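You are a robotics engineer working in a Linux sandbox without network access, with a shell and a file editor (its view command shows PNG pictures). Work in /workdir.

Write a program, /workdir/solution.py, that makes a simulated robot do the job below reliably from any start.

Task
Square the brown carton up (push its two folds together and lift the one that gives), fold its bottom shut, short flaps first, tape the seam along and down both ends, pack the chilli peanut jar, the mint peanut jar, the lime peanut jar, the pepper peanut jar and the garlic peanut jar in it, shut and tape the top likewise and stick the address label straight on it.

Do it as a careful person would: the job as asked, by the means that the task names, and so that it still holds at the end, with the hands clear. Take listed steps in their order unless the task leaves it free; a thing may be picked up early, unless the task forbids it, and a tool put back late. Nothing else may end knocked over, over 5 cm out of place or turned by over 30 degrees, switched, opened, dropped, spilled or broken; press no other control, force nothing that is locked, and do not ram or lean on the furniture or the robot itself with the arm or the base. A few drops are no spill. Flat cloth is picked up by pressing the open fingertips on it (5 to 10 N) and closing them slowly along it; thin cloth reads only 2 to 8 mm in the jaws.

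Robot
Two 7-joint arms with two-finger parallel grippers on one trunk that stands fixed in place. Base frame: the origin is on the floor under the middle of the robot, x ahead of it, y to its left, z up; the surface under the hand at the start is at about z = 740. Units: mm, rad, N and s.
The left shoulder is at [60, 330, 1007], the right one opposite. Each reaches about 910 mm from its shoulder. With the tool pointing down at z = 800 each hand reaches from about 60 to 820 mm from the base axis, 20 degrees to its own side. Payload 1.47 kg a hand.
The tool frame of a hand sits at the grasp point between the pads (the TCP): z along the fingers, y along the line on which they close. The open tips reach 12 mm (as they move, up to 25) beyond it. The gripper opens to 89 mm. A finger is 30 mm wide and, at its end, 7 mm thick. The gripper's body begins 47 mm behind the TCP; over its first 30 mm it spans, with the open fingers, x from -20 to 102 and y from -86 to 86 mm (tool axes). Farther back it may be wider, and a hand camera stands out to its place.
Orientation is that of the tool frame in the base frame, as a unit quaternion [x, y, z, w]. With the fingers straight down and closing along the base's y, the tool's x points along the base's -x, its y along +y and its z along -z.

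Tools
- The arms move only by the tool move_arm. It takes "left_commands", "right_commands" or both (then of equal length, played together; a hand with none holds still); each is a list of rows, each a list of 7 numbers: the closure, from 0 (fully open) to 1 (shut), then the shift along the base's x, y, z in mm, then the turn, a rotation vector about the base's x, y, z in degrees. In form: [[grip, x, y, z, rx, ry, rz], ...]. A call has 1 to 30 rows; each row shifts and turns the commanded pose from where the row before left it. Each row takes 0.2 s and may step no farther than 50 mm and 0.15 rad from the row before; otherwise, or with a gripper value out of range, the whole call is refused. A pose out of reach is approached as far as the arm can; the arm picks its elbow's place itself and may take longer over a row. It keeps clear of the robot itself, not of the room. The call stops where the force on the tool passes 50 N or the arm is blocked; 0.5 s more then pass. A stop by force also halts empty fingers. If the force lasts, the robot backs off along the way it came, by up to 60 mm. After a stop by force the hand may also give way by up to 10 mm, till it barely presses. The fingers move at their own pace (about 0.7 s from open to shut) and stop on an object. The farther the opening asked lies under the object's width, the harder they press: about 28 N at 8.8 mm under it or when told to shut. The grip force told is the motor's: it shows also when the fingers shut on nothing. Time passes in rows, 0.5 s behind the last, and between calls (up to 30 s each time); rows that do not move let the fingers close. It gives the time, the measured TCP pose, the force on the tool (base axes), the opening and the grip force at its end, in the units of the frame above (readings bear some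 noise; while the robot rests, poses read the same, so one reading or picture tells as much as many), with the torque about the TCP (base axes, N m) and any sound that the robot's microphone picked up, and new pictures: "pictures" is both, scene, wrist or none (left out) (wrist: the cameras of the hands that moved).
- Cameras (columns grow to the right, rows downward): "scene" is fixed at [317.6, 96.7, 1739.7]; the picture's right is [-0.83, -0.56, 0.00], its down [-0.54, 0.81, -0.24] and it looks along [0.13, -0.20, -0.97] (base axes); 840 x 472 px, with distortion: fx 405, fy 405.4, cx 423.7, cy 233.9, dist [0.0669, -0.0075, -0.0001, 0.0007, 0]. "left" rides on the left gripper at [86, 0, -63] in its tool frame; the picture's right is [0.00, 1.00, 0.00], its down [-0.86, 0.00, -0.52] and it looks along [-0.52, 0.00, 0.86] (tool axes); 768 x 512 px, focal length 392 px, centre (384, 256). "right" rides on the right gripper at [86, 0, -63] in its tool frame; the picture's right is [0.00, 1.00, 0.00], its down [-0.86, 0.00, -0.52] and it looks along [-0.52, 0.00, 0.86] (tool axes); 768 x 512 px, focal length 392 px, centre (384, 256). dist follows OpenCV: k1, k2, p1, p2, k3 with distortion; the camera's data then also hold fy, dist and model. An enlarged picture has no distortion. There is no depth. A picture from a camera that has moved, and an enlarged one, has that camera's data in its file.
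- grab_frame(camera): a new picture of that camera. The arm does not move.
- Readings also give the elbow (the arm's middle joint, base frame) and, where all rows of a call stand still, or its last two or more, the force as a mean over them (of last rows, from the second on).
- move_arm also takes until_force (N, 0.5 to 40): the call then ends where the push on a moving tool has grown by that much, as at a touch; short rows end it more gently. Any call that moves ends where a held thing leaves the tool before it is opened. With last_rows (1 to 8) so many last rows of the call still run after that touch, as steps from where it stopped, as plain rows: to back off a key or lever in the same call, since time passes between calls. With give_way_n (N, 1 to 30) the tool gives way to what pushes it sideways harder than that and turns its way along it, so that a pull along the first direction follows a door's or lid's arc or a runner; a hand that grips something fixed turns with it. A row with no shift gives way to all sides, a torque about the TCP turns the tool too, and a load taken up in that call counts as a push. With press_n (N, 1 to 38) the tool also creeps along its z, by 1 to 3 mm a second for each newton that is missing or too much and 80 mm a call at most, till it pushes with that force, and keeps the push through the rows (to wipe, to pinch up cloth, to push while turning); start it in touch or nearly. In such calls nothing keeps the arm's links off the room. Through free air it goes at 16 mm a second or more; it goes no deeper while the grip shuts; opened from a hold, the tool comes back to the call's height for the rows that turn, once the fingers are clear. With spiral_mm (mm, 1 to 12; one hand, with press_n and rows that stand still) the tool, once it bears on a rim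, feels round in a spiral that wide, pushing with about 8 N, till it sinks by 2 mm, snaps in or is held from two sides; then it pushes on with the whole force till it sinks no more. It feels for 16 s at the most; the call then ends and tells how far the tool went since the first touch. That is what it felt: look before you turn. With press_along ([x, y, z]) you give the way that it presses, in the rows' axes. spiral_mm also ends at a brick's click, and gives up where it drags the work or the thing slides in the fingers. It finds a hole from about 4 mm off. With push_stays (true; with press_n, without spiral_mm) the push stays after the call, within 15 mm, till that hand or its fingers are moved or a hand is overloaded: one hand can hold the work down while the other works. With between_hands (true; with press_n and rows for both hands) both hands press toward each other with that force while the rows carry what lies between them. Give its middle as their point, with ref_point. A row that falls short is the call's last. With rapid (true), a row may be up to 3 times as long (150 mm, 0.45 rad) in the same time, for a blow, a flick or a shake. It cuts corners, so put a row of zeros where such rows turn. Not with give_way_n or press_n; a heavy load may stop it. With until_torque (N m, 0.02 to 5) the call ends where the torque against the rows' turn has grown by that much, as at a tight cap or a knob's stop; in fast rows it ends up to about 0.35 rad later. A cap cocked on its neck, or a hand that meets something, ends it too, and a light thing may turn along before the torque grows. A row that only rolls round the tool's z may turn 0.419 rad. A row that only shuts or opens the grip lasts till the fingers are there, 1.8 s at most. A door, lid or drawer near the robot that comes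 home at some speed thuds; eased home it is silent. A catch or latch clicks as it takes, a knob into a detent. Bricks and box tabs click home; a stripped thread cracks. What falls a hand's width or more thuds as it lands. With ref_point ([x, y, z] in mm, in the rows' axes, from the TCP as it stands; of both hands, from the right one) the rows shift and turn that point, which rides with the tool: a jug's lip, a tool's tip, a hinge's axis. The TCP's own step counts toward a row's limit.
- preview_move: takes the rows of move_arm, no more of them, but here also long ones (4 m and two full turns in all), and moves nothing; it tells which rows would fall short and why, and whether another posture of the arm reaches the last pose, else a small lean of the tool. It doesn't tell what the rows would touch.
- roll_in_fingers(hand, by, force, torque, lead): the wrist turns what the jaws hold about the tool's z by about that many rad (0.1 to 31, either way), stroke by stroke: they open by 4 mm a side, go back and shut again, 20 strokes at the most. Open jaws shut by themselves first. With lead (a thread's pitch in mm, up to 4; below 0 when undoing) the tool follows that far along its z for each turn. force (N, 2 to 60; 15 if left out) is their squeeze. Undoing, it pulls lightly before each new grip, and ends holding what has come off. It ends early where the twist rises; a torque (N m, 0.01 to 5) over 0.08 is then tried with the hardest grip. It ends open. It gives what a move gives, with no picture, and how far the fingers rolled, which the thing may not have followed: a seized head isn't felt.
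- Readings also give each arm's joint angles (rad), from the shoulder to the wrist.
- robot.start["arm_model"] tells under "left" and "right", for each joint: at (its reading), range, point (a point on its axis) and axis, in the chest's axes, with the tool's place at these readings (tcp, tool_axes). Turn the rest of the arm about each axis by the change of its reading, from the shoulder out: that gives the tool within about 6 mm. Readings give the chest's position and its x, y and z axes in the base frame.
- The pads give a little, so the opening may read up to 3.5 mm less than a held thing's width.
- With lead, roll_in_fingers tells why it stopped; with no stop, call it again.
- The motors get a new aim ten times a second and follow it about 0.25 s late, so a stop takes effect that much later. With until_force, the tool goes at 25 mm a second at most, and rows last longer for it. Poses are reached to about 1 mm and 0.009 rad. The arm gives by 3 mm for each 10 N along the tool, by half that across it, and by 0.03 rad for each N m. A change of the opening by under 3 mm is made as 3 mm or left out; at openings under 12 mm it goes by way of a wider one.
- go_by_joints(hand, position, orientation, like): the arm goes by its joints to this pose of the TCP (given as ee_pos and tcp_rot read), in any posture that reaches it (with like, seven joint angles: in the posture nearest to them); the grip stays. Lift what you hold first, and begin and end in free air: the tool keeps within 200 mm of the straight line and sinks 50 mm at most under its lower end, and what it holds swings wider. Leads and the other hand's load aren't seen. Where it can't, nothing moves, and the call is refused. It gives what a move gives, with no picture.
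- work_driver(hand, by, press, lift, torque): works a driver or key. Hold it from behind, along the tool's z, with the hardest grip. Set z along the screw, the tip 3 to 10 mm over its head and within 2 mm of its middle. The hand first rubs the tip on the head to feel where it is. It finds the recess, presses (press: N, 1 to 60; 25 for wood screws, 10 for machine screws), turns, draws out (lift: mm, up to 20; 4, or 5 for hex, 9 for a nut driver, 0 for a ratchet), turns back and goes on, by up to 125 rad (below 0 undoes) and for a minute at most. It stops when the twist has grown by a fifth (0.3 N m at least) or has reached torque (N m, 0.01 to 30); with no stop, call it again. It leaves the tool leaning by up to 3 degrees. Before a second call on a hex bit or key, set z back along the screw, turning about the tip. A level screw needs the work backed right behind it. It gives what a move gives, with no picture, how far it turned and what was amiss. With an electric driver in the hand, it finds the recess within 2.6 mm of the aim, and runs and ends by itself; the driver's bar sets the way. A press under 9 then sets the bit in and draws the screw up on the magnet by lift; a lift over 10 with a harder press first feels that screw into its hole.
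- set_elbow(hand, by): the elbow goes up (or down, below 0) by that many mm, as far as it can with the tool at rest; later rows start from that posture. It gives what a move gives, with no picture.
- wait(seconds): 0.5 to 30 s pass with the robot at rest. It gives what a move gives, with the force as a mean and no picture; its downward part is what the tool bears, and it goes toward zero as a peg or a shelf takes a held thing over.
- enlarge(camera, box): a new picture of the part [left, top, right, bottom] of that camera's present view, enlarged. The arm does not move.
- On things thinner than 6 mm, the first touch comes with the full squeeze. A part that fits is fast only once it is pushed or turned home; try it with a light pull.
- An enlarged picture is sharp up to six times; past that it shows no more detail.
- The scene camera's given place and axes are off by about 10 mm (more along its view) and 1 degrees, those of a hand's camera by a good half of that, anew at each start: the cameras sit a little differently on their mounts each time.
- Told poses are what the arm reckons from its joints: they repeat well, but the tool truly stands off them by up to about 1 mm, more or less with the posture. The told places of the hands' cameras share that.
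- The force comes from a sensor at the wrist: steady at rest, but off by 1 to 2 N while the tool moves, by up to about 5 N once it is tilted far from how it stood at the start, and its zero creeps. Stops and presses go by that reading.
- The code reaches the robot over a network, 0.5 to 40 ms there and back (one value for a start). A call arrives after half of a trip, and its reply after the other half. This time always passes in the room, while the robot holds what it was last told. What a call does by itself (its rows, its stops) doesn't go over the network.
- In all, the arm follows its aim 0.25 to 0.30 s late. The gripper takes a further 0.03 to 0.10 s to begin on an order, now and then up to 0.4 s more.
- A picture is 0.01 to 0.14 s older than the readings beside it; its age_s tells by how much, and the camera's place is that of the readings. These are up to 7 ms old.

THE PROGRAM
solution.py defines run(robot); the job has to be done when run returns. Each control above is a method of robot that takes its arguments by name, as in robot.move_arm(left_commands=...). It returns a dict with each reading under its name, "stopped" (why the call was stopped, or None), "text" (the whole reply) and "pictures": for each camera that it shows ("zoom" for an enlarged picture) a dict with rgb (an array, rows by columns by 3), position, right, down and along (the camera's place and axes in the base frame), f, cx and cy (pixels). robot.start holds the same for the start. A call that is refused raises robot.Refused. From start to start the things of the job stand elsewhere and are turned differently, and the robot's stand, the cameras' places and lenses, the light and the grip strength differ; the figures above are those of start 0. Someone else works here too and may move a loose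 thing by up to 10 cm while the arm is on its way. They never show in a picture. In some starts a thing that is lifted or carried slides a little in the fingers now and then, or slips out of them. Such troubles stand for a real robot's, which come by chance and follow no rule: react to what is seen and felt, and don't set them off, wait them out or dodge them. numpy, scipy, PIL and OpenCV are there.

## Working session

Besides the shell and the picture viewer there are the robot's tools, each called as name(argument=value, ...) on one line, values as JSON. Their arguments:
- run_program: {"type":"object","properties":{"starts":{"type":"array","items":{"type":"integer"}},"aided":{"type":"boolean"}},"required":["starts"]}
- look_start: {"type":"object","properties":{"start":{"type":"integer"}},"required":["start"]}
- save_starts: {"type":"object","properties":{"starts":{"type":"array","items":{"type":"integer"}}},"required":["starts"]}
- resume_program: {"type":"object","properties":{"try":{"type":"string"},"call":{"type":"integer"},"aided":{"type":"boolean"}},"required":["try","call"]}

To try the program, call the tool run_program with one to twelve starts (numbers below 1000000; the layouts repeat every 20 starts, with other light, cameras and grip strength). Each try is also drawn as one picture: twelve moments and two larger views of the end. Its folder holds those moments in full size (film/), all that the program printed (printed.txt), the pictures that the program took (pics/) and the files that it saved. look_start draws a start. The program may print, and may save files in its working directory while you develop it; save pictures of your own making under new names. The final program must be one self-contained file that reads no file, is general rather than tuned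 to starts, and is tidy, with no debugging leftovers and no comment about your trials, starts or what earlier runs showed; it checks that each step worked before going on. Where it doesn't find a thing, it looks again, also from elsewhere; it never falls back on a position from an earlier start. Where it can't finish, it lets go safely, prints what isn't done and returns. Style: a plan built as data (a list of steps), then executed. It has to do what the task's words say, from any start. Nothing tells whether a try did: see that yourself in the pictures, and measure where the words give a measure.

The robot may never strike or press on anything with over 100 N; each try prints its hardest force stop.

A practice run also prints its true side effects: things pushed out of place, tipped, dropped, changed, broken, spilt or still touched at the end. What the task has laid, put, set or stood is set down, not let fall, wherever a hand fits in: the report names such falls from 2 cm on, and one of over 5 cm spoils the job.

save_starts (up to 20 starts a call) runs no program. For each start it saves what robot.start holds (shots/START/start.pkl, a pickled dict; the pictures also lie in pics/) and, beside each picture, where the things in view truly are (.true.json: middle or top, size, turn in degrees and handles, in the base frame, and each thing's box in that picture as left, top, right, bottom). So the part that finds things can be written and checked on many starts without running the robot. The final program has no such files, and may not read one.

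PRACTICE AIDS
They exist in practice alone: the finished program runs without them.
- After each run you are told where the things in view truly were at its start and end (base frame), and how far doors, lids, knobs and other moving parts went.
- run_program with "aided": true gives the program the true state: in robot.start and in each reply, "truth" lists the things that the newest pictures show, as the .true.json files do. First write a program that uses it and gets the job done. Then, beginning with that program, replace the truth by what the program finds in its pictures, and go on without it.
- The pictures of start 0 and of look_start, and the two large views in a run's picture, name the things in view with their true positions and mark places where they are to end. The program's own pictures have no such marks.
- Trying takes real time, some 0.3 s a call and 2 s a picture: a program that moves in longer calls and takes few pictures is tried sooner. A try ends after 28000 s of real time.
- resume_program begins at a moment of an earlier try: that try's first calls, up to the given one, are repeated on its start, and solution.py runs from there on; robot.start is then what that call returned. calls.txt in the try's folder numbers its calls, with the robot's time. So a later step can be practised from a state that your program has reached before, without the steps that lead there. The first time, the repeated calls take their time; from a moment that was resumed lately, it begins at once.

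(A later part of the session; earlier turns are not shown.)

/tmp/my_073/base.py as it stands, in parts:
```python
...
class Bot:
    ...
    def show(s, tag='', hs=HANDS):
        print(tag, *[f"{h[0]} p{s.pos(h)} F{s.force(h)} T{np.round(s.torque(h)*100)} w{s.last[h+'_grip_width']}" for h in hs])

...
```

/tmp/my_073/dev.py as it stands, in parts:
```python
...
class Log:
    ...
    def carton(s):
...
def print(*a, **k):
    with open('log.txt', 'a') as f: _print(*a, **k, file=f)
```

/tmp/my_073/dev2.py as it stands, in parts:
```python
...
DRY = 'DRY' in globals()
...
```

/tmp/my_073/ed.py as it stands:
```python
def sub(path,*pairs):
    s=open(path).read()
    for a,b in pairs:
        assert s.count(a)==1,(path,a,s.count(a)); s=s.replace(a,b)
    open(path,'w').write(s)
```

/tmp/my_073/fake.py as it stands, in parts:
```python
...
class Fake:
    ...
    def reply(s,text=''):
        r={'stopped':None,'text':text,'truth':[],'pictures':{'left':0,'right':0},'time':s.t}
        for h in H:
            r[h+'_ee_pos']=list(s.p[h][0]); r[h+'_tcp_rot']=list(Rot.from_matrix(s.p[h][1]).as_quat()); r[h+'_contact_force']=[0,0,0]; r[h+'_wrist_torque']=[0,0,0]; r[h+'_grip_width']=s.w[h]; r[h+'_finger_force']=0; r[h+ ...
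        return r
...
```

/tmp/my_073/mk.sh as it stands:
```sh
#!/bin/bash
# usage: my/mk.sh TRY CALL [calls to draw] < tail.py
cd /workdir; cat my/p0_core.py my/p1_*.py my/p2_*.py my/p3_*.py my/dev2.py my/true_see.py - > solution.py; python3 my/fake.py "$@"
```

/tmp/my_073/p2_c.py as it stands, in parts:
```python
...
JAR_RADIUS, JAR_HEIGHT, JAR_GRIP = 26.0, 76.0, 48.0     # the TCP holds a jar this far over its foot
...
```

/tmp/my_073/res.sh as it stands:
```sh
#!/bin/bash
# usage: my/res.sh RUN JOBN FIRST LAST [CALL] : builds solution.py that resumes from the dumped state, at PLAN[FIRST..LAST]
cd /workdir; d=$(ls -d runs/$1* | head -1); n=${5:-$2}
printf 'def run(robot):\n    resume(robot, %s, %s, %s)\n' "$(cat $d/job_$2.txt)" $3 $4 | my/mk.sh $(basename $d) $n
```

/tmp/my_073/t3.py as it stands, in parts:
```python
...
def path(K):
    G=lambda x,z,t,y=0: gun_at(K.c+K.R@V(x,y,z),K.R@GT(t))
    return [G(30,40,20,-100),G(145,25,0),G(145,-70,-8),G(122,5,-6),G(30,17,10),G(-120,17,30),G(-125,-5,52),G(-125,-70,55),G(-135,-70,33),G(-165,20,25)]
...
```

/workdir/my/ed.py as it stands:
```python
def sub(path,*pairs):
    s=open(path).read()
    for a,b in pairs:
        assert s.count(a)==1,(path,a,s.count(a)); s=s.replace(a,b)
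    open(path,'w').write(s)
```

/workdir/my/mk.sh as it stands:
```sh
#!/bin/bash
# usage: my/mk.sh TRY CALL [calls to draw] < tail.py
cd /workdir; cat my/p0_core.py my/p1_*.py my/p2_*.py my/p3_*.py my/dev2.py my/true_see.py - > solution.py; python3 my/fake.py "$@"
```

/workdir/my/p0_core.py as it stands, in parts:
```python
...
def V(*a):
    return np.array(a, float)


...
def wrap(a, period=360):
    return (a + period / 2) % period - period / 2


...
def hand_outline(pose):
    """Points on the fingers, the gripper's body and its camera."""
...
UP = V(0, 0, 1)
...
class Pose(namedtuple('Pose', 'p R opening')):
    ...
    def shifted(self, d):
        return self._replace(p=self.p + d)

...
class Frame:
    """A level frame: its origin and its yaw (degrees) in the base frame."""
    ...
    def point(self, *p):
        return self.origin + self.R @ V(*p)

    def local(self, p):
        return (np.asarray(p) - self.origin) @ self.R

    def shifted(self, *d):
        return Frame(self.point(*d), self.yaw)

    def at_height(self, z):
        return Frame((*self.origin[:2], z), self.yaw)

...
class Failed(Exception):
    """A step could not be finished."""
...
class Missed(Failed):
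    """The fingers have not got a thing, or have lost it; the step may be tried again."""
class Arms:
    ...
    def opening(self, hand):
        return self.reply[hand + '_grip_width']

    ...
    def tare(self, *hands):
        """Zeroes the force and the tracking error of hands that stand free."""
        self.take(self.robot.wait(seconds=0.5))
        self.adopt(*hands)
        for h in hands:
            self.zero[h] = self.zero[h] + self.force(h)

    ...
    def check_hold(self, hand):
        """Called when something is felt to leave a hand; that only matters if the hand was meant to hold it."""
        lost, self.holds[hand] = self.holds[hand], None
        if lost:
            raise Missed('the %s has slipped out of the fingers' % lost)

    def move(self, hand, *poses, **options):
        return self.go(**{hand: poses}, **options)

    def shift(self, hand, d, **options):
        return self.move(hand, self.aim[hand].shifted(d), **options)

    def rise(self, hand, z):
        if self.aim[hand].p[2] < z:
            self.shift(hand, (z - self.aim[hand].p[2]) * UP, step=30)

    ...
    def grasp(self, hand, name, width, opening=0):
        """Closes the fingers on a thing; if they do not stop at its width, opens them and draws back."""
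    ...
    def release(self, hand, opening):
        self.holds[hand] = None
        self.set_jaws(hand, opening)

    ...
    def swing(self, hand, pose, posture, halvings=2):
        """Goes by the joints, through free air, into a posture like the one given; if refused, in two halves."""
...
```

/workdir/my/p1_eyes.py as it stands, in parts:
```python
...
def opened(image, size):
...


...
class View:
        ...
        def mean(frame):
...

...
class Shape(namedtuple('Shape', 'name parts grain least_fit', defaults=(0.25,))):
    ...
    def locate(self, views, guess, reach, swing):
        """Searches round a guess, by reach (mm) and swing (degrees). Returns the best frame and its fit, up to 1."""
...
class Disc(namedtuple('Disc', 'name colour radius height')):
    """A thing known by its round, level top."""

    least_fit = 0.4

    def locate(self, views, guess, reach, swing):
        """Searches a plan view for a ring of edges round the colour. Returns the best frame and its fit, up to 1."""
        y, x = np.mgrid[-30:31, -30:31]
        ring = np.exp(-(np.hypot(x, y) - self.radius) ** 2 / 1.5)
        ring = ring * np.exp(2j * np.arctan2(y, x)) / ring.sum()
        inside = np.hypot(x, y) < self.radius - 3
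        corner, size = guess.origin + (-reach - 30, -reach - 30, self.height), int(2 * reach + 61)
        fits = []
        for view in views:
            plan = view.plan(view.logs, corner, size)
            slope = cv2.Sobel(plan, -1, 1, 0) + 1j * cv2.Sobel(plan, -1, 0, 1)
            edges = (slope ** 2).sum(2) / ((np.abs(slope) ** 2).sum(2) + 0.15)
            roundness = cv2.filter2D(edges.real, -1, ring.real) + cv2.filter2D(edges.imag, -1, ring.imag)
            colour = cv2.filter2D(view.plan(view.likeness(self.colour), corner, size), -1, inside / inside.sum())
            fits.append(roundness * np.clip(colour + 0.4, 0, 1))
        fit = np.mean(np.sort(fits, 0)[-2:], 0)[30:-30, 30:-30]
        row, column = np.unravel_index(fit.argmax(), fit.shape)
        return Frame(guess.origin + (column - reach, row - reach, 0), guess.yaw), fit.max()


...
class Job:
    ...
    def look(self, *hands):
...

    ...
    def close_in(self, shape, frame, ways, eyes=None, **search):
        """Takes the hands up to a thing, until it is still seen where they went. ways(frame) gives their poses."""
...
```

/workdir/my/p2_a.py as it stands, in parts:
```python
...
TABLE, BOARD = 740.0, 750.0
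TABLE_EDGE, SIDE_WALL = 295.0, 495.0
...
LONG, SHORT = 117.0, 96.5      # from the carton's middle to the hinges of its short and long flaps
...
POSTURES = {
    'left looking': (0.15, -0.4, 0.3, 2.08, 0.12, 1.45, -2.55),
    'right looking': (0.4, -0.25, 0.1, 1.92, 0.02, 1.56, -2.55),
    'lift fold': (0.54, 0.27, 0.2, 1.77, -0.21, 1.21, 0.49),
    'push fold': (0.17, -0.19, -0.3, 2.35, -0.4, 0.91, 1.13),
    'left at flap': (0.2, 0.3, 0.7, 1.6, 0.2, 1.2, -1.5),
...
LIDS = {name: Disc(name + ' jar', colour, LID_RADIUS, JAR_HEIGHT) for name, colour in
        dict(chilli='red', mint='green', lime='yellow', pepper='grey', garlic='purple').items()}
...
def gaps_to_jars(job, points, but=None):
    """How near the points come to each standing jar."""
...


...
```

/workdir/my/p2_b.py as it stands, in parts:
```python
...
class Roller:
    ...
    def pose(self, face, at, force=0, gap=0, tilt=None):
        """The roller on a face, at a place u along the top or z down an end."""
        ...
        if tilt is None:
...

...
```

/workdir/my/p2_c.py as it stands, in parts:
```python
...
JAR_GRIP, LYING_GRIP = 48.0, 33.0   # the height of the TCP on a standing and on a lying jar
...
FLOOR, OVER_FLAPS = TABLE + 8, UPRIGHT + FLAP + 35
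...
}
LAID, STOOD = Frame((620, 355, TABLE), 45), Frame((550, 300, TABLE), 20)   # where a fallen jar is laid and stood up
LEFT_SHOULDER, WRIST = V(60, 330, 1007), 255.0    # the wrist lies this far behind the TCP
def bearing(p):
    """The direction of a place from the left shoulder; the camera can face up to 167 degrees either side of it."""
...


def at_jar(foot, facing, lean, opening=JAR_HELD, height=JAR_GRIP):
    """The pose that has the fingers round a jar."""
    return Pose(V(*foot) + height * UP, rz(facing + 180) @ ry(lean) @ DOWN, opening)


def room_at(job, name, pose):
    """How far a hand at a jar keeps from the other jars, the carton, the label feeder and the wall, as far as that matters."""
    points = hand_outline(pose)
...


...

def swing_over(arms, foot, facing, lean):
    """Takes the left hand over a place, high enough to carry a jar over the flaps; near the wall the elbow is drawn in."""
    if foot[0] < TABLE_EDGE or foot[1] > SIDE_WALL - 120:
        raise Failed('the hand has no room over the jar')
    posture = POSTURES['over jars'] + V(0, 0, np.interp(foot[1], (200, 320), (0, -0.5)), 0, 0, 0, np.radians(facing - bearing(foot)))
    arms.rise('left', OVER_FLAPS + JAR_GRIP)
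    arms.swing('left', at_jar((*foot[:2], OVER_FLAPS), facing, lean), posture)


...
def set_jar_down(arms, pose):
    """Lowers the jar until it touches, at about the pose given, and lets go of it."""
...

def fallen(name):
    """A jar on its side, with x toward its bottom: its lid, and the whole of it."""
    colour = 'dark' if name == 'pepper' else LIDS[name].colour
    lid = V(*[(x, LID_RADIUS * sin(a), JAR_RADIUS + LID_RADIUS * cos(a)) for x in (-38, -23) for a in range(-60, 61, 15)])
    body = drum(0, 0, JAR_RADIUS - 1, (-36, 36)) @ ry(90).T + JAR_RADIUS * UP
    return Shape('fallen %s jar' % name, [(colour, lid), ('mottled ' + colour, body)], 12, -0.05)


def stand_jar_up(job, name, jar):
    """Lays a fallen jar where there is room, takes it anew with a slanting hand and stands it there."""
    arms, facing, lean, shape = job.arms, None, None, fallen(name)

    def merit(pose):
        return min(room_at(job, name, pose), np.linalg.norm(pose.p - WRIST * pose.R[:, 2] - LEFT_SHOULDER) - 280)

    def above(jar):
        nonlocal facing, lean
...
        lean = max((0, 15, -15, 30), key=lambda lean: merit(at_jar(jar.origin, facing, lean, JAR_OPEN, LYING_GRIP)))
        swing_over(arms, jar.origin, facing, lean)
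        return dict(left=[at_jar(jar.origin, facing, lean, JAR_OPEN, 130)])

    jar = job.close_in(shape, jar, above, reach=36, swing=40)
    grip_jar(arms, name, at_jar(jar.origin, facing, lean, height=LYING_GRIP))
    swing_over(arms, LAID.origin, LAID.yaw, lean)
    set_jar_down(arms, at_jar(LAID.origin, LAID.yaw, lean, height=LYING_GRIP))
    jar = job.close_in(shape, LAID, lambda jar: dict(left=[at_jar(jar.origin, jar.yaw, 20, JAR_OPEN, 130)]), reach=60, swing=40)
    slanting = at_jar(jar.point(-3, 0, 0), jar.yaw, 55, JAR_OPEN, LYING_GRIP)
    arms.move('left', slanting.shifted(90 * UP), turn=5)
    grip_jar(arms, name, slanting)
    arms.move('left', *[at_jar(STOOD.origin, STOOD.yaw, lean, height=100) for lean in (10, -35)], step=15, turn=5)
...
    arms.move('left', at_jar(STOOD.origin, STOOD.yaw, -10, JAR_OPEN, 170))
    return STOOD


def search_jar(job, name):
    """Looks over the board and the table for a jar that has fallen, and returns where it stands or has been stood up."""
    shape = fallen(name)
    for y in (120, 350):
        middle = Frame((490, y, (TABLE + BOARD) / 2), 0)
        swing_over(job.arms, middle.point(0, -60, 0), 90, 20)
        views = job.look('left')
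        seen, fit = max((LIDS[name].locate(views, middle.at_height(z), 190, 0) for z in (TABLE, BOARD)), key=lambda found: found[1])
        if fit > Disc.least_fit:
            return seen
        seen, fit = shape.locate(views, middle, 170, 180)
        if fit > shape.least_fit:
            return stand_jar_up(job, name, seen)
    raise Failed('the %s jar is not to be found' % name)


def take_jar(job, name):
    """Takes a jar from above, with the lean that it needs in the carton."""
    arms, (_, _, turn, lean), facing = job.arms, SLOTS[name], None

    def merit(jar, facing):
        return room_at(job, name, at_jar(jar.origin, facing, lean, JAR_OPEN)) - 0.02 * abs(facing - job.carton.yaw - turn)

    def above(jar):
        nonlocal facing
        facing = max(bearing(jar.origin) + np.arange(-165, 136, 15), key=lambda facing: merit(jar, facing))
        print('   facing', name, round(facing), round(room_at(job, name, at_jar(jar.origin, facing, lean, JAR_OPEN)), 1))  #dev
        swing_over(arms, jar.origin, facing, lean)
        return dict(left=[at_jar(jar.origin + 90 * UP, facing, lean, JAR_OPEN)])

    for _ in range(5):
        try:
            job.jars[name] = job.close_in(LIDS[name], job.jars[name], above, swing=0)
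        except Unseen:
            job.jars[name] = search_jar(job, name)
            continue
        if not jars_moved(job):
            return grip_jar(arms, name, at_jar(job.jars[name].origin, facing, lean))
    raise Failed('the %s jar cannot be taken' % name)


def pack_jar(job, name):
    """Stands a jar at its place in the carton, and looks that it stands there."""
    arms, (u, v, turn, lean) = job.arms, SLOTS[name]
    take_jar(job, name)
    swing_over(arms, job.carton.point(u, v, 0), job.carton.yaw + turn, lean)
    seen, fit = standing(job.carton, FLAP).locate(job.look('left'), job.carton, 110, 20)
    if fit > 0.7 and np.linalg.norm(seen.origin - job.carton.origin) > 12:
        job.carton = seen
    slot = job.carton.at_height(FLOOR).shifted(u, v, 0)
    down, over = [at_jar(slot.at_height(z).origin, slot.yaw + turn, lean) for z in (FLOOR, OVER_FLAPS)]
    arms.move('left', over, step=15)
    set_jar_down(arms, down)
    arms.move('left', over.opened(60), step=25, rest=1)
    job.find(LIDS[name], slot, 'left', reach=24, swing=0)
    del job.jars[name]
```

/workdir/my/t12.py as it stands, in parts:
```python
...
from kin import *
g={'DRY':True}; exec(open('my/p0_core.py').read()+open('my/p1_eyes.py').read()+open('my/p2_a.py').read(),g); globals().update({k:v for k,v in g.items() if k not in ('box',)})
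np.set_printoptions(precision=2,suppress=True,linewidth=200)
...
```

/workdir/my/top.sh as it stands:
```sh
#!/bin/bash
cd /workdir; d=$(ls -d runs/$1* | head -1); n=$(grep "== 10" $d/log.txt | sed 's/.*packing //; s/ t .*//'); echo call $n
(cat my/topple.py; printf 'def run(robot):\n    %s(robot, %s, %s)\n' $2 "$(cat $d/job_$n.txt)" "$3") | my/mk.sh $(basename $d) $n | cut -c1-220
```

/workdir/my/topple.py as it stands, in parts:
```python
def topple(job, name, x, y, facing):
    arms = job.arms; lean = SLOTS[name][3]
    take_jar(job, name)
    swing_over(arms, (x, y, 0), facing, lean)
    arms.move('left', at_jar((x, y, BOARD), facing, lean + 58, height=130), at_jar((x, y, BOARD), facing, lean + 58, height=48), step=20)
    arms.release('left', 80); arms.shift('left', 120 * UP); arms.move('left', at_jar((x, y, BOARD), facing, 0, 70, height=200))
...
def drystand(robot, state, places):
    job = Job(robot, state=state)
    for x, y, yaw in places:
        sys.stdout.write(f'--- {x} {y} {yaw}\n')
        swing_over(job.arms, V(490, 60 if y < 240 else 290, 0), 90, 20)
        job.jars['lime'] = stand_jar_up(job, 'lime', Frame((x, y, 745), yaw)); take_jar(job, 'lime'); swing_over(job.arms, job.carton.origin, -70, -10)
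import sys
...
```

```bash
cd /workdir; python3 - <<'E'
import sys; sys.path.insert(0,'my')
from ed import sub
s=open('my/p2_c.py').read()
a=s.index("    shape = fallen(name)\n    for y in"); b=s.index("def take_jar")
s=s[:a]+"""    sights = []
    for y in (120, 350):
        swing_over(job.arms, V(490, y - 60), 90, 20)
        sights.append((job.look('left'), Frame((490, y, 0), 0)))

    def best(shape, heights, swing):
        found = [shape.locate(views, middle.at_height(z), 180, swing) for views, middle in sights for z in heights]
        seen, fit = max(found, key=lambda pair: pair[1])
        return seen if fit > shape.least_fit else None

    if seen := best(LIDS[name], (TABLE, BOARD), 0):
        return seen
    if seen := best(fallen(name), [(TABLE + BOARD) / 2], 180):
        return stand_jar_up(job, name, seen)
    raise Failed('the %s jar is not to be found' % name)


"""+s[b:]
open('my/p2_c.py','w').write(s)
sub('my/p2_c.py',("""    arms.move('left', over, step=15)
    set_jar_down(arms, down)
""","""    with suppress(Missed):    # a jar that slips out here may still stand at its place
        arms.move('left', over, step=15)
        set_jar_down(arms, down)
"""))
sub('my/p1_eyes.py',("    least_fit = 0.4\n","    least_fit = 0.47\n"))
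E
grep -n "Disc(" my/p*.py; grep -E "^== 1[0-9]" runs/073_start42/log.txt | cut -c1-60; ls runs/073_start42/job_*; sed -n 250,258p runs/073_start42/calls.txt | cut -c1-100; my/res.sh 073_start42 247 14 15 255 </dev/null | grep -v "link 8"
```

```text
my/p1_eyes.py:198:class Disc(namedtuple('Disc', 'name colour radius height')):
my/p2_a.py:36:LIDS = {name: Disc(name + ' jar', colour, LID_RADIUS, JAR_HEIGHT) for name, colour in
== 10 make room for packing 191 t 371 [-0.01, 0.26, 0.77, 1.
== 11 pack the chilli peanut jar 210 t 406 [0.62, 0.51, 0.36
== 12 pack the mint peanut jar 228 t 437 [0.48, 0.28, 0.47, 
== 13 pack the lime peanut jar 246 t 471 [0.54, 0.41, 0.45, 
runs/073_start42/job_137.txt
runs/073_start42/job_145.txt
runs/073_start42/job_177.txt
runs/073_start42/job_190.txt
runs/073_start42/job_191.txt
runs/073_start42/job_210.txt
runs/073_start42/job_228.txt
runs/073_start42/job_246.txt
runs/073_start42/job_42.txt
runs/073_start42/job_60.txt
runs/073_start42/job_7.txt
runs/073_start42/job_73.txt
runs/073_start42/job_88.txt
runs/073_start42/job_98.txt
250 477.8 s grab_frame
251 477.9 s grab_frame
252 482.3 s move_arm
253 483.9 s move_arm
254 485.0 s move_arm
255 486.9 s move_arm
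256 487.7 s move_arm
257 488.7 s go_by_joints
258 490.4 s move_armcat: runs/073_start42/job_247.txt: No such file or directory
Traceback (most recent call last):
  File "/workdir/my/fake.py", line 67, in <module>
    os.makedirs('/tmp/dry',exist_ok=True); src=open('/workdir/solution.py').read(); os.chdir('/tmp/dry'); open('log.txt','w'); g={'DRY':True,'TRY':sys.argv[1]}; exec(src,g)
                                                                                                                                                                 ~~~~^^^^^^^
  File "<string>", line 1613
    resume(robot, , 14, 15)
                  ^
SyntaxError: invalid syntax
```

```bash
cd /workdir; grep -n "least_fit" my/p*.py; printf 'def run(robot):\n    job = Job(robot, state=%s)\n    job.arms.adopt(*HANDS)\n    for step in PLAN[14:16]: perform(job, step)\n' "$(cat runs/073_start42/job_246.txt)" | my/mk.sh 073_start42 256 | grep -v "link 8"
```

```text
my/p1_eyes.py:170:class Shape(namedtuple('Shape', 'name parts grain least_fit', defaults=(0.25,))):
my/p1_eyes.py:201:    least_fit = 0.47
my/p1_eyes.py:249:            if fit > shape.least_fit:
my/p2_a.py:70:        return frame if fit > shape.least_fit else job.find(shape, Frame(middle, 0), hand, reach=reach, swing=swing)
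my/p2_a.py:83:        if fit > Disc.least_fit:
my/p2_c.py:147:        return seen if fit > shape.least_fit else None
my/p2_d.py:68:    if LABEL.locate(job.look('right'), label, 12, 0)[1] > LABEL.least_fit and not DRY:
dry ok 44 calls 63 s {'left': array([ 0.7,  0.6,  0.5,  1.1, -0.1,  1.5,  1.4]), 'right': array([-0.1, -0.3,  0. ,  2.2,  0.1,  1.1, -0.5])}
```

resume_program(try="073_start42", call=256, aided=true)

```text
start 42: the program crashed; ended at 516 s after 25 calls; force stops 0; side effects: none; picture: runs/077_start42/film.png
truly, at the start (base frame, mm): brown carton middle [467.0, -127.0, 742.0], turned -84.0 degrees; chilli peanut jar middle [382.0, 171.0, 788.0], turned -105.0 degrees; brown carton inside top [422.0, -132.0, 838.0], turned -84.0 degrees; mint peanut jar middle [418.0, 74.0, 788.0], turned -96.0 degrees; lime peanut jar middle [473.0, 161.0, 788.0], turned -87.0 degrees; pepper peanut jar middle [509.0, 65.0, 788.0], turned -105.0 degrees; garlic peanut jar middle [565.0, 151.0, 788.0], turned -96.0 degrees; address label middle [697.0, 82.0, 815.0], turned -84.0 degrees; jar board middle [468.0, 115.0, 745.0], turned -96.0 degrees; brown carton left bottom flap middle [370.0, -118.0, 749.0], turned to 0.0 degrees (shut 90.0, open 0.0); brown carton front bottom flap middle [368.0, -138.0, 742.0], turned to 0.0 degrees (shut 90.0, open 0.0); brown carton left wall middle [464.0, -107.0, 749.0], turned to 2.0 degrees (shut 90.0, open 0.0); brown carton back bottom flap middle [389.0, -327.0, 752.0], turned to 0.0 degrees (shut 90.0, open 0.0); brown carton left top flap middle [559.0, -97.0, 749.0], turned to 0.0 degrees (shut 90.0, open 0.0); brown carton front top flap middle [565.0, -117.0, 742.0], turned to 0.0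 degrees (shut 90.0, open 0.0); label feeder middle [723.0, 85.0, 777.0], turned -84.0 degrees
truly, at the end (base frame, mm): brown carton middle [342.0, -174.0, 792.0], turned 108.0 degrees; chilli peanut jar middle [459.0, -210.0, 785.0], turned -115.0 degrees; mint peanut jar middle [436.0, -139.0, 785.0], turned -138.0 degrees; lime peanut jar middle [417.0, -80.0, 785.0], turned 21.0 degrees; pepper peanut jar middle [568.0, 73.0, 776.0], turned -82.0 degrees; garlic peanut jar middle [565.0, 151.0, 788.0], turned -96.0 degrees; address label middle [697.0, 82.0, 815.0], turned -84.0 degrees; brown carton left top flap middle [470.0, -251.0, 887.0], turned to -0.0 degrees (shut 90.0, open 0.0); brown carton right top flap middle [396.0, -30.0, 887.0], turned to -0.0 degrees (shut 90.0, open 0.0); brown carton back top flap middle [523.0, -107.0, 891.0], turned to 1.2 degrees (shut 90.0, open 0.0); brown carton left wall middle [470.0, -251.0, 792.0], turned to 88.0 degrees (shut 90.0, open 0.0); brown carton front top flap middle [343.0, -174.0, 891.0], turned to 1.2 degrees (shut 90.0, open 0.0); jar board middle [468.0, 115.0, 745.0], turned -96.0 degrees; label feeder middle [723.0, 85.0, 777.0], turned -84.0 degrees; red tape gun middle [512.0, -502.0, 769.0], turned 14.0 degrees; brown carton right wall middle [396.0, -30.0, 792.0], turned to 88.0 degrees (shut 90.0, open 0.0)
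truly, parts that move: brown carton left bottom flap turns from 90 (shut) to 0 (open) degrees: 0 at the start, -0.1 to 90 on the way, 89.8 at the end; brown carton front bottom flap turns from 90 (shut) to 0 (open) degrees: 0 at the start, -8.2 to 90.3 on the way, 90.1 at the end; brown carton left wall turns from 90 (shut) to 0 (open) degrees: 2 at the start, 2 to 128.2 on the way, 88 at the end; brown carton back bottom flap turns from 90 (shut) to 0 (open) degrees: 0 at the start, -7.8 to 90.3 on the way, 90.1 at the end; brown carton left top flap turns from 90 (shut) to 0 (open) degrees: 0 at the start, -0.1 to 0.1 on the way, -0 at the end; brown carton front top flap turns from 90 (shut) to 0 (open) degrees: 0 at the start, -0.8 to 2.4 on the way, 1.2 at the end; brown carton back wall turns from 90 (shut) to 0 (open) degrees: 178 at the start, 51.8 to 178 on the way, 92 at the end; brown carton back top flap turns from 90 (shut) to 0 (open) degrees: 0 at the start, -0.2 to 3.6 on the way, 1.2 at the end
Traceback (most recent call last):
  File "solution.py", line 1615, in run
    for step in PLAN[14:16]: perform(job, step)
                             ~~~~~~~^^^^^^^^^^^
  File "solution.py", line 1599, in perform
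    try: _perform(job, step)
         ~~~~~~~~^^^^^^^^^^^
  File "solution.py", line 1445, in perform
    return step.action(job, *step.arguments)
           ~~~~~~~~~~~^^^^^^^^^^^^^^^^^^^^^^
  File "solution.py", line 1277, in pack_jar
    take_jar(job, name)
    ~~~~~~~~^^^^^^^^^^^
  File "solution.py", line 1267, in take_jar
    job.jars[name] = search_jar(job, name)
                     ~~~~~~~~~~^^^^^^^^^^^
  File "solution.py", line 1245, in search_jar
    return stand_jar_up(job, name, seen)
  File "solution.py", line 1216, in stand_jar_up
    jar = job.close_in(shape, jar, above, reach=36, swing=40)
  File "solution.py", line 559, in close_in
    track = ways(frame)
  File "solution.py", line 1213, in above
    swing_over(arms, jar.origin, facing, lean)
    ~~~~~~~~~~^^^^^^^^^^^^^^^^^^^^^^^^^^^^^^^^
  File "solution.py", line 1166, in swing_over
    arms.swing('left', at_jar((*foot[:2], OVER_FLAPS), facing, lean), posture)
    ~~~~~~~~~~^^^^^^^^^^^^^^^^^^^^^^^^^^^^^^^^^^^^^^^^^^^^^^^^^^^^^^^^^^^^^^^^
  File "solution.py", line 282, in swing
    self.swing(hand, pose, like, halvings - 1)
    ~~~~~~~~~~^^^^^^^^^^^^^^^^^^^^^^^^^^^^^^^^
  File "solution.py", line 282, in swing
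    self.swing(hand, pose, like, halvings - 1)
    ~~~~~~~~~~^^^^^^^^^^^^^^^^^^^^^^^^^^^^^^^^
  File "solution.py", line 278, in swing
    raise Failed(str(refusal)) from None
<run_path>.Failed: it found no way there; nothing moved
```

```bash
cd /workdir; cut -c1-200 runs/077_start42/log.txt; cat my/kin.py | head -80; grep -h refused runs/07[0-6]*/log.txt | cut -c1-150
```

```text
   facing pepper 104 11.7
[5] see pepper jar [605. 132. 750.] 0.0 fit 0.30 moved 117 err [37. 59. 12.] 0.0 0.0s
[7] see pepper jar [509.  29. 750.] 0.0 fit 0.26 moved 37 err [-59. -44.  12.] 0.0 0.0s
[9] see pepper jar [399.  34. 750.] 0.0 fit 0.25 moved 114 err [-169.  -39.   12.] 0.0 0.0s
[11] see pepper jar [612. 141. 750.] 0.0 fit 0.24 moved 128 err [44. 68. 12.] 0.0 0.0s
[16] see pepper jar [603. 121. 740.] 0.0 fit 0.34 moved 113 err [35. 48.  2.] 0.0 0.0s
[16] see pepper jar [601. 121. 750.] 0.0 fit 0.33 moved 111 err [33. 48. 12.] 0.0 0.0s
[16] see pepper jar [367. 192. 740.] 0.0 fit 0.31 moved 200 err [-201.  119.    2.] 0.0 0.0s
[16] see pepper jar [669. 170. 750.] 0.0 fit 0.36 moved 254 err [101.  97.  12.] 0.0 0.0s
      truly {'centre': [568.0, 73.0, 776.0], 'yaw': -82.0, 'tilt': 90, 'foot_top_z': [743.0, 809.0]}
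[16] see fallen pepper jar [569.7  72.9 745. ] -174.7 fit 0.54 moved 93 err [ 1.7 -0.1  0. ] -174.7 4.0s
      truly {'centre': [568.0, 73.0, 776.0], 'yaw': -82.0, 'tilt': 90, 'foot_top_z': [743.0, 809.0]}
[16] see fallen pepper jar [563.5 189.7 745. ] -92.1 fit -0.66 moved 176 err [ -4.5 116.7   0. ] -92.1 4.0s
   refused it found no way there; nothing moved [0.26, 1.01, 0.43, 0.4, -0.05, 2.18, -2.49]
   refused it found no way there; nothing moved [0.26, 1.01, 0.41, 0.4, -0.04, 2.18, -2.5]
   refused it found no way there; nothing moved [0.27, 1.01, 0.4, 0.4, -0.03, 2.18, -2.5]
FAILED pack the pepper peanut jar | it found no way there; nothing moved
[19]  l p[ 549.8  127.2 1018.3] F[ 0.5 -0.4 -0.4] w70.5 r p[ 474.8 -368.9 1037.8] F[-0.2  0.3 -0. ] w56.1
   q [0.1, 0.55, 0.4, 1.16, -0.09, 1.8, -1.43] [-0.13, -0.31, 0.0, 2.19, 0.08, 1.14, -0.5]
   [22] carton [342, -174, 792] yaw 108 tilt 90  Bt=1 Ft=1 Lt=-0 Rt=-0 Lw=88 Rw=88
import numpy as np, cv2
from scipy.spatial.transform import Rotation as Rot
PT=np.array([[0,0,0],[0,0,0],[0,0,293],[52.5,0,293],[-25,0,635.5],[-25,0,635.5],[-101,0,732.5]],float)
TCP=np.array([-101,0,882.3]); R0=np.diag([-1.,-1,1])
LO=np.array([-3.054,-2.024,-3.054,-0.052,-3.054,-1.658,-3.054]); HI=np.array([3.054,2.059,3.054,3.159,3.054,3.106,3.054])
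def base(h): return np.array([60,330 if h=='left' else -330,1007.])
def axes(h):
    s=-1 if h=='left' else 1
    return np.array([[0,0,s],[0,1,0],[0,0,s],[0,1,0],[0,0,s],[0,1,0],[0,0,s]],float)
def rotm(a,t):
    K=np.array([[0,-a[2],a[1]],[a[2],0,-a[0]],[-a[1],a[0],0]]); return np.eye(3)+np.sin(t)*K+(1-np.cos(t))*K@K
def fk(h,q):
    R=np.eye(3);t=base(h);A=axes(h);F=[];P=[];W=[]
    for i in range(7):
        P.append(R@PT[i]+t);W.append(R@A[i])
        Ri=rotm(A[i],q[i]); t=t+R@(PT[i]-Ri@PT[i]);R=R@Ri;F.append((R,t))
    p=R@TCP+t;P=np.array(P);W=np.array(W)
    J=np.vstack([np.cross(W,p-P).T,W.T])
    return p,R@R0,J,F
def ik(h,p,R,q,it=60,pref=None,k=0.0):
    q=np.array(q,float)
    for _ in range(it):
        a,B,J,_F=fk(h,q); e=np.r_[(p-a)/300,Rot.from_matrix(R@B.T).as_rotvec()]; J=J.copy(); J[:3]/=300
        n=np.linalg.norm(e)
        if n<2e-4 and k==0: break
        if n>0.3: e*=0.3/n
        w=np.ones(7)
        for rep in range(3):
            Jw=J*w; Ji=Jw.T@np.linalg.inv(Jw@Jw.T+1e-4*np.eye(6)); dq=w*(Ji@e)
            if k: dq+=w*((np.eye(7)-Ji@Jw)@(k*((pref if pref is not None else (LO+HI)/2)-q)))
            bad=((q+dq<LO)|(q+dq>HI))&(w>0)
            if not bad.any(): break
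            w[bad]=0
        q=np.clip(q+dq,LO,HI)
    a,B,_J,_F=fk(h,q)
    return q,np.linalg.norm(p-a)+300*np.linalg.norm(Rot.from_matrix(R@B.T).as_rotvec())
# link, from, to, radius (zero pose coordinates)
CAPS=[(0,(0,0,-267),(0,0,0),50),(1,(0,0,0),(0,-90,0),50),(1,(0,-90,0),(0,-75,70),48),(1,(0,-75,70),(0,0,130),46),(1,(0,0,130),(0,0,200),46),
      (2,(0,0,200),(52.5,0,293),47),(3,(52.5,0,293),(52.5,80,293),46),(3,(52.5,80,293),(-25,40,370),45),(3,(-25,40,370),(-25,0,400),43),(3,(-25,0,400),(-25,0,480),42),
      (4,(-25,0,480),(-25,70,550),32),(4,(-25,70,550),(-25,82,635.5),34),(5,(-25,70,635.5),(-25,-10,635.5),39),(5,(-25,-5,635.5),(-101,0,630),39),(5,(-101,0,630),(-101,0,725),38)]
HAND=[((0,-17,-130),(0,17,-130),33),((0,-25,-70),(0,25,-70),27),((0,-22,-100),(0,22,-100),30),((95,0,-78),(95,0,-78),22),((90,0,-80),(35,0,-125),8),((-42,0,-95),(-42,0,-110),17)]
def caps(h,q,width=0):
    mirror=h=='right'
    p,R,J,F=fk(h,q);out=[]
    m=np.array([1,-1 if mirror else 1,1])
    for l,a,b,r in CAPS:
        Q,t=F[l]; out.append((Q@(m*a)+t,Q@(m*b)+t,r,l))
    for a,b,r in HAND: out.append((R@np.array(a,float)+p,R@np.array(b,float)+p,r,7))
    e=12+12.5*np.sqrt(max(0,1-(width/89)**2))
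    for s in (1,-1):
        for x in (-9,9): out.append((R@np.array([x,s*(width/2+5),e-6])+p,R@np.array([x,s*(width/2+7),e-50])+p,6,8))
        out.append((R@np.array([0,s*(width/2+9),e-50])+p,R@np.array([0,s*(44+width*0.38),-40-width*0.35])+p,9,8))
    return out

def seg_pts(cs,step=15):
    P=[];Rr=[];L=[]
    for a,b,r,l in cs:
        n=int(np.linalg.norm(b-a)/step)+2
        for t in np.linspace(0,1,n): P.append(a+(b-a)*t);Rr.append(r);L.append(l)
    return np.array(P),np.array(Rr),np.array(L)
def box_dist(P,c,half,R=np.eye(3)):
    q=np.abs((P-np.array(c,float))@R)-np.array(half,float)
_l=Rot.from_euler('y',20,degrees=True).as_matrix()
WORLD={'table':((650,-400,640),(355,950,100),np.eye(3)),'board':((460,120,745),(135,95,5),np.eye(3)),'feeder':((705,95,777),(65,85,38),np.eye(3)),
       'leaflet':((797,-220,872),(4,210,141),_l),'trunk':((40,0,640),(140,470,100),np.eye(3)),'wall':((500,590,1000),(1000,100,1000),np.eye(3)),'gun':((500,-530,770),(160,75,32),np.eye(3)),'mast':((-90,0,1200),(30,35,500),np.eye(3))}
def clear(h,q,width=0,extra={},minlink=1,maxlink=8):
    P,r,L=seg_pts(caps(h,q,width)); k=(L>=minlink)&(L<=maxlink); P,r,L=P[k],r[k],L[k]; out={}
    for n,(c,hf,R) in {**WORLD,**extra}.items():
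        d=box_dist(P,c,hf,R)-r; i=d.argmin(); out[n]=(round(d[i]),int(L[i]))
    return out
def self_clear(h,q,width=0):
    P,r,L=seg_pts(caps(h,q,width)); D=np.linalg.norm(P[:,None]-P[None],axis=2)-r[:,None]-r[None]
    m=((L[:,None]<=1)&(L[None]>=4))|((L[:,None]<=3)&(L[None]>=7))|((L[:,None]==4)&(L[None]>=7))
    return D[m].min()
def pair_clear(ql,qr,wl=0,wr=0):
    P,r,L=seg_pts(caps('left',ql,wl)); Q,s,M=seg_pts(caps('right',qr,wr))
    D=np.linalg.norm(P[:,None]-Q[None],axis=2)-r[:,None]-s[None]; i=np.unravel_index(D.argmin(),D.shape)
    return round(D.min()),int(L[i[0]]),int(M[i[1]])
def view(items,boxes,s=0.45):
   refused it found no way there; nothing moved [0.64, 0.6, 0.45, 1.16, -0.56, 1.39, -1.7]
   refused it found no way there; nothing moved [0.65, 0.61, 0.45, 1.14, -0.57, 1.38, -1.72]
   refused it found no way there; nothing moved [0.64, 0.57, 0.45, 1.2, -0.56, 1.36, -1.71]
   refused it found no way there; nothing moved [0.65, 0.6, 0.45, 1.16, -0.56, 1.39, -1.68]
   refused it found no way there; nothing moved [0.65, 0.61, 0.45, 1.15, -0.57, 1.38, -1.72]
   refused it found no way there; nothing moved [0.64, 0.6, 0.45, 1.16, -0.56, 1.39, -1.69]
   refused it found no way there; nothing moved [0.65, 0.6, 0.45, 1.17, -0.56, 1.38, -1.7]
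   refused it found no way there; nothing moved [0.64, 0.58, 0.45, 1.19, -0.56, 1.36, -1.72]
   refused it found no way there; nothing moved [0.65, 0.6, 0.45, 1.16, -0.56, 1.39, -1.68]
   refused it found no way there; nothing moved [0.64, 0.6, 0.45, 1.16, -0.56, 1.37, -1.73]
```

```bash
cd /workdir; cat > my/t20.py <<'E'
exec(open('/workdir/my/vis.py').read())
class J: pass
job=J(); job.jars={'garlic':Frame((565,151,750),0)}; job.carton=Frame((433,-141,838),-72); job.label=Frame((697,82,815),6)
for lean in (0,15,-15,30,-30):
  for op in (70,62):
    p=at_jar((569.7,72.9,745),-174.7,lean,op,33); pts=hand_outline(p)
    print(lean,op,round(room_at(job,'pepper',p),1),np.round(gaps_to_jars(job,pts),1),round(pts[:,2].min()-750))
E
python3 my/t20.py
```

```text
0 70 -13.5 [-13.5] 8
0 62 -9.6 [-9.6] 7
15 70 -13.6 [-13.6] 5
15 62 -9.8 [-9.8] 4
-15 70 -12.6 [-12.6] 5
-15 62 -9.8 [-9.8] 4
30 70 -12.6 [-12.6] 3
30 62 -9.3 [-9.3] 2
-30 70 -10.8 [-10.8] 3
-30 62 -7.4 [-7.4] 2
```

```bash
cd /workdir; cat > my/t20.py <<'E'
exec(open('/workdir/my/vis.py').read())
class J: pass
job=J(); job.carton=Frame((433,-141,838),-72); job.label=Frame((697,82,815),6)
home=dict(chilli=(375,168),mint=(420,77),lime=(467,168),pepper=(512,77),garlic=(558,168))
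def best(jar,name,leans,offs,hs,op):
    facing = bearing(jar.origin) + np.clip(wrap(jar.yaw - bearing(jar.origin)), -167, 162)
    def merit(pose):
        w=pose.p - WRIST * pose.R[:, 2] - LEFT_SHOULDER
        return min(room_at(job,name,pose),np.linalg.norm(w)-280,690-np.linalg.norm(w+240*UP))
    return max((round(merit(at_jar(jar.point(o,0,0),facing,l,op,h)),1),l,o,h) for l in leans for o in offs for h in hs)
job.jars={'garlic':Frame((565,151,750),0)}
print(best(Frame((569.7,72.9,745),-174.7),'pepper',(0,15,-15,30,-30),(0,-8,18),(33,),62))
rng=np.random.default_rng(0); res=[]
names=list(home)
while len(res)<250:
    k=rng.integers(5); job.jars={n:Frame((*home[n],750),0) for n in names[k+1:]}
    jar=Frame((*(V(*home[names[k]])+rng.normal(0,50,2)),745),rng.uniform(-180,180))
    pts=np.array([jar.point(x,0,0) for x in (-20,0,20)])
    if jar.origin[0]<330 or any(np.linalg.norm((pts-f.origin)[:,:2],axis=1).min()<54 for f in job.jars.values()) or (np.abs(job.carton.local(pts))[:,:2]-(LONG+30,SHORT+30)).max(1).min()<0: continue
    res.append([best(jar,names[k],*a)[0] for a in [((0,15,-15,30),(0,),(33,),70),((0,15,-15,30,-30),(0,-8,18),(33,),62),((0,15,-15,30,-30),(0,-8,18),(33,41),62),((0,15,-15,30,-30,45),(0,-8,18),(33,41),62)]])
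res=np.array(res); print((res>0).mean(0)*100,(res>-4).mean(0)*100)
E
python3 my/t20.py
```

```text
(np.float64(2.7), -30, 18, 33)
[72.4 81.6 85.2 89.6] [81.6 88.8 90.  92. ]
```

```bash
cd /workdir; python3 - <<'E'
import sys; sys.path.insert(0,'my')
from ed import sub
s=open('my/p2_c.py').read()
a=s.index("def stand_jar_up"); b=s.index("def search_jar")
s=s[:a]+'''def stand_jar_up(job, name, jar):
    """Lays a fallen jar where there is room, takes it anew with a slanting hand and stands it up."""
    arms, shape, grip = job.arms, fallen(name), None

    def on_side(jar, height, offset, lean):
        facing = bearing(jar.origin) + np.clip(wrap(jar.yaw - bearing(jar.origin)), -165, 160)
        return at_jar(jar.point(offset, 0, 0), facing, lean, LYING_OPEN, height)

    def merit(pose):
        wrist = pose.p - WRIST * pose.R[:, 2] - LEFT_SHOULDER
        return min(room_at(job, name, pose), np.linalg.norm(wrist) - 280, 690 - np.linalg.norm(wrist + 240 * UP), 5)

    def above(jar):
        nonlocal grip
        grips = product((LYING_GRIP, LYING_GRIP + 8), (0, 18, -8), (0, 15, -15, 30, -30, 45))
        grip = max(grips, key=lambda grip: merit(on_side(jar, *grip)))
        print('   grip', grip, merit(on_side(jar, *grip)))  #dev
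        swing_over(arms, on_side(jar, *grip))
        return dict(left=[on_side(jar, *grip).shifted(100 * UP)])

    jar = job.close_in(shape, jar, above, reach=36, swing=40)
    grip_jar(arms, name, on_side(jar, *grip))
    swing_over(arms, on_side(LAID, *grip))
    set_jar_down(arms, on_side(LAID, *grip))
    jar = job.close_in(shape, LAID, lambda jar: dict(left=[on_side(jar, 130, 0, 20)]), reach=60, swing=40)
    arms.move('left', on_side(jar, 120, -3, 55), turn=5)
    grip_jar(arms, name, on_side(jar, LYING_GRIP, -3, 55))
    arms.move('left', *[at_jar(STOOD.origin, STOOD.yaw, lean, JAR_HELD, 100) for lean in (10, -35)], step=15, turn=5)
    set_jar_down(arms, at_jar(STOOD.origin, STOOD.yaw, -35, height=JAR_HEIGHT / 2 + 3))
    arms.move('left', at_jar(STOOD.origin, STOOD.yaw, -10, height=170))
    return STOOD


'''+s[b:]
a=s.index("def swing_over"); b=s.index("def fallen")
s=s[:a]+'''def swing_over(arms, pose):
    """Takes the left hand over a pose, high enough to carry a jar over the flaps; near the wall the elbow is drawn in."""
    x, y, _ = pose.p
    if x < TABLE_EDGE or y > SIDE_WALL - 120:
        raise Failed('the hand has no room over the jar')
    facing = np.degrees(np.arctan2(pose.R[1, 0], pose.R[0, 0]))
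    posture = POSTURES['over jars'] + V(0, 0, np.interp(y, (200, 320), (0, -0.5)), 0, 0, 0, np.radians(wrap(facing - bearing(pose.p))))
    arms.rise('left', OVER_FLAPS + JAR_GRIP)
    arms.swing('left', pose._replace(p=V(x, y, OVER_FLAPS + JAR_GRIP)), posture)


def grip_jar(arms, name, pose):
    """Brings the open fingers down to the pose, feeling their way, shuts them on a jar and lifts it a little."""
    if arms.move('left', pose.shifted(60 * UP), pose, step=5, rest=1, until_force=5):
        arms.shift('left', 60 * UP, step=15)
        raise Missed('something is in the way of the fingers')
    arms.grasp('left', name + ' jar', 2 * JAR_RADIUS, JAR_HELD)
    width = arms.opening('left')
    arms.shift('left', 20 * UP, step=8)
    show(arms, 'lifted %.1f' % arms.reply['left_finger_force'] if not DRY else '', ['left'])
    if arms.opening('left') < width - 1.2:
        set_jar_down(arms, pose)
        raise Missed('the %s jar has slid to the fingertips' % name)


def set_jar_down(arms, pose):
    """Lowers the jar until it touches, at about the pose given, and lets go of it."""
    arms.move('left', pose.opened(JAR_HELD).shifted(30 * UP), step=15, rest=1)
    arms.tare('left')
    if not arms.move('left', pose.opened(JAR_HELD).shifted(-10 * UP), step=3, until_force=3) and not DRY:
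        arms.check_hold('left')
    show(arms, 'touch', ['left'])
    arms.release('left', JAR_LET_GO)
    arms.move('left', pose.opened(JAR_LET_GO).shifted(60 * UP), step=10)


'''+s[b:]
open('my/p2_c.py','w').write(s)
sub('my/p2_c.py',
("JAR_OPEN, JAR_HELD = 70.0, 49.3     # openings; fingers that shut no farther do not flick a jar that slips",
 "JAR_OPEN, LYING_OPEN, JAR_LET_GO = 70.0, 63.0, 60.0\nJAR_HELD = 49.3                     # fingers that shut no farther neither flick a jar that slips nor catch at its lid"),
("def at_jar(foot, facing, lean, opening=JAR_HELD, height=JAR_GRIP):","def at_jar(foot, facing, lean, opening=JAR_OPEN, height=JAR_GRIP):"),
("LAID, STOOD = Frame((620, 355, TABLE), 45), Frame((550, 300, TABLE), 20)","LAID, STOOD = Frame((585, 340, TABLE), 35), Frame((550, 300, TABLE), 20)"),
("swing_over(job.arms, V(490, y - 60), 90, 20)","swing_over(job.arms, at_jar((490, y - 60, TABLE), 90, 20))"),
("room_at(job, name, at_jar(jar.origin, facing, lean, JAR_OPEN)) - 0.02","room_at(job, name, at_jar(jar.origin, facing, lean)) - 0.02"),
("""        swing_over(arms, jar.origin, facing, lean)
        return dict(left=[at_jar(jar.origin + 90 * UP, facing, lean, JAR_OPEN)])""","""        swing_over(arms, at_jar(jar.origin, facing, lean))
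        return dict(left=[at_jar(jar.origin + 90 * UP, facing, lean)])"""),
("swing_over(arms, job.carton.point(u, v, 0), job.carton.yaw + turn, lean)","swing_over(arms, at_jar(job.carton.point(u, v, 0), job.carton.yaw + turn, lean))"),
("slot.yaw + turn, lean) for z in","slot.yaw + turn, lean, JAR_HELD) for z in"),
("over.opened(60)","over.opened(JAR_LET_GO)"))
s=open('my/topple.py').read()
s=s.replace("swing_over(arms, (x, y, 0), facing, lean)","swing_over(arms, at_jar((x, y, 0), facing, lean))").replace("lean + 58, height","lean + 58, JAR_HELD, height")
s=s.replace("swing_over(job.arms, V(490, 60 if y < 240 else 290, 0), 90, 20)","swing_over(job.arms, at_jar(V(490, 290, 0), 90, 20))").replace("swing_over(job.arms, job.carton.origin, -70, -10)","swing_over(job.arms, at_jar(job.carton.origin, -70, -10))")
open('my/topple.py','w').write(s)
E
my/top.sh 073_start45 drystand "[(568,73,190),(490,278,-70),(420,290,30),(500,300,20),(400,120,0),(400,120,90),(400,120,180),(400,120,-90),(600,340,100),(600,340,-100),(360,260,170),(360,260,-20),(460,40,20),(460,40,200)]" | grep -vE "link 8|pair 13"; grep " grip" /tmp/dry/log.txt;  my/mk.sh 5 0 </dev/null | grep -v "link 8"
```

```text
call 197
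--- 568 73 190
call 2 swing left: sink 14
--- 490 278 -70
--- 420 290 30
--- 500 300 20
--- 400 120 0
--- 400 120 90
--- 400 120 180
--- 400 120 -90
--- 600 340 100
--- 600 340 -100
--- 360 260 170
call 408 swing left: sink 16
call 409: left limit 0.08 j7 row 5
call 412: left limit 0.07 j7 row 2
call 413: left limit 0.07 j7 row 0
call 414: left limit 0.07 j7 row 0
call 415: left limit 0.07 j7 row 0
call 416 swing left: sink -6
call 429: left wall -3.0 link 3 row 18
call 430: left wall -4.0 link 3 row 1
call 432: left wall -5.0 link 3 row 7
call 433: left wall -5.0 link 3 row 0
call 434: left wall -5.0 link 3 row 0
call 435: left wall 2.0 link 3 row 0
--- 360 260 -20
--- 460 40 20
call 496 swing left: wall -40
call 497: left wall -39.0 link 4 row 0
call 499: left wall -30.0 link 4 row 0
call 500: left wall -29.0 link 4 row 0
call 501: left wall -31.0 link 4 row 4
call 502: left wall -14.0 link 4 row 0
--- 460 40 200
call 528 swing left: sink 20
call 536 swing left: sink 6
call 549: left wall 3.0 link 3 row 18
call 550: left wall 2.0 link 3 row 1
call 552: left wall 1.0 link 3 row 10
call 553: left wall 1.0 link 3 row 0
call 554: left wall 1.0 link 3 row 0
call 555: left wall 8.0 link 3 row 0
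dry ok 566 calls 958 s {'left': array([ 0.7,  0.7,  0.5,  0.9, -0.3,  1.7, -0.2]), 'right': array([-0.2, -0.3,  0. ,  2.2,  0.1,  1.1, -0.5])}
   grip (41.0, 0, 0) 5
   grip (33.0, 18, 15) 5
   grip (33.0, 0, 0) 5
   grip (33.0, 0, 0) 5
   grip (33.0, 0, 0) 5
   grip (33.0, -8, 0) -21.727998127341234
   grip (41.0, 0, 0) 5
   grip (33.0, 18, 0) -19.97920271060385
   grip (41.0, 0, 0) 5
   grip (33.0, 0, 0) 5
   grip (33.0, 0, 0) 5
   grip (33.0, -8, 45) 5
   grip (33.0, -8, 0) 5
   grip (41.0, 18, -30) -13.756720266992083
   grip (41.0, -8, 30) -13.751464137529368
call 1 swing left: wall 13
call 32: pair -12.0 links (7, 8) row 11
call 34: pair -11.0 links (7, 8) row 0
call 35: pair -4.0 links (7, 8) row 0
call 36: pair 17.0 links (8, 8) row 0
call 80: pair 6.0 links (8, 8) row 8
call 81: pair 23.0 links (8, 8) row 0
call 148 swing left: sink 2
call 149 swing right: gun 0; line 5; sink -159
call 178 swing left: line -5
call 179 swing right: sink 17
call 288 swing left: pair 17
call 307: pair 6.0 links (8, 8) row 8
call 308: pair 23.0 links (8, 8) row 0
call 376 swing left: sink -41
call 377 swing right: line 13; sink -121
dry ok 423 calls 693 s {'left': array([-0.1, -0. ,  0.4,  2.6, -0.9, -0.4,  2.2]), 'right': array([ 0.2, -0. ,  0.1,  2. , -0. ,  1.2,  1. ])}
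```

```bash
cd /workdir; python3 - <<'E'
import sys; sys.path.insert(0,'my')
from ed import sub
sub('my/p2_c.py',("(0, 15, -15, 30, -30, 45))","(0, 15, -15, 30, 45))"),("Frame((550, 300, TABLE), 20)","Frame((550, 300, TABLE), 8)"),("Frame((585, 340, TABLE), 35)","Frame((600, 335, TABLE), 35)"))
E
my/top.sh 073_start45 drystand "[(568,73,190),(360,260,170),(360,260,-20),(460,40,20),(460,40,200),(620,200,-90)]" | grep -vE "link 8|pair 13"; grep " grip" /tmp/dry/log.txt; printf 'def run(robot):\n    job = Job(robot, state=%s)\n    job.arms.adopt(*HANDS)\n    with suppress(Failed):\n        for step in PLAN[14:16]: perform(job, step)\n' "$(cat runs/073_start42/job_246.txt)" | my/mk.sh 073_start42 256 | grep -v "link 8"
```

```text
call 197
--- 568 73 190
call 2 swing left: sink 14
--- 360 260 170
call 48 swing left: sink 16
call 49: left limit 0.08 j7 row 5
call 52: left limit 0.07 j7 row 2
call 53: left limit 0.07 j7 row 0
call 54: left limit 0.07 j7 row 0
call 55: left limit 0.07 j7 row 0
call 56 swing left: sink -7
call 69: left wall 7.0 link 3 row 18
call 70: left wall 6.0 link 3 row 0
call 72: left wall 5.0 link 3 row 5
call 73: left wall 5.0 link 3 row 0
call 74: left wall 5.0 link 3 row 0
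call 75: left wall 8.0 link 3 row 0
--- 360 260 -20
--- 460 40 20
call 136 swing left: wall 0
call 137: left wall 0.0 link 4 row 0
call 139: left wall 6.0 link 4 row 0
call 140: left wall 7.0 link 4 row 0
call 141: left wall 5.0 link 4 row 4
--- 460 40 200
call 168 swing left: sink 20
call 176 swing left: sink 5
--- 620 200 -90
dry ok 246 calls 415 s {'left': array([ 0.7,  0.7,  0.5,  0.9, -0.3,  1.7, -0.2]), 'right': array([-0.2, -0.3,  0. ,  2.2,  0.1,  1.1, -0.5])}
   grip (41.0, 0, 0) 5
   grip (33.0, 18, 15) 5
   grip (33.0, -8, 45) 5
   grip (33.0, -8, 0) 5
   grip (33.0, 18, -15) -15.872469654136907
   grip (41.0, -8, 30) -13.751464137529368
   grip (33.0, -8, 15) 5
dry ok 44 calls 63 s {'left': array([ 0.7,  0.6,  0.5,  1.1, -0.1,  1.5,  1.4]), 'right': array([-0.1, -0.3,  0. ,  2.2,  0.1,  1.1, -0.5])}
```

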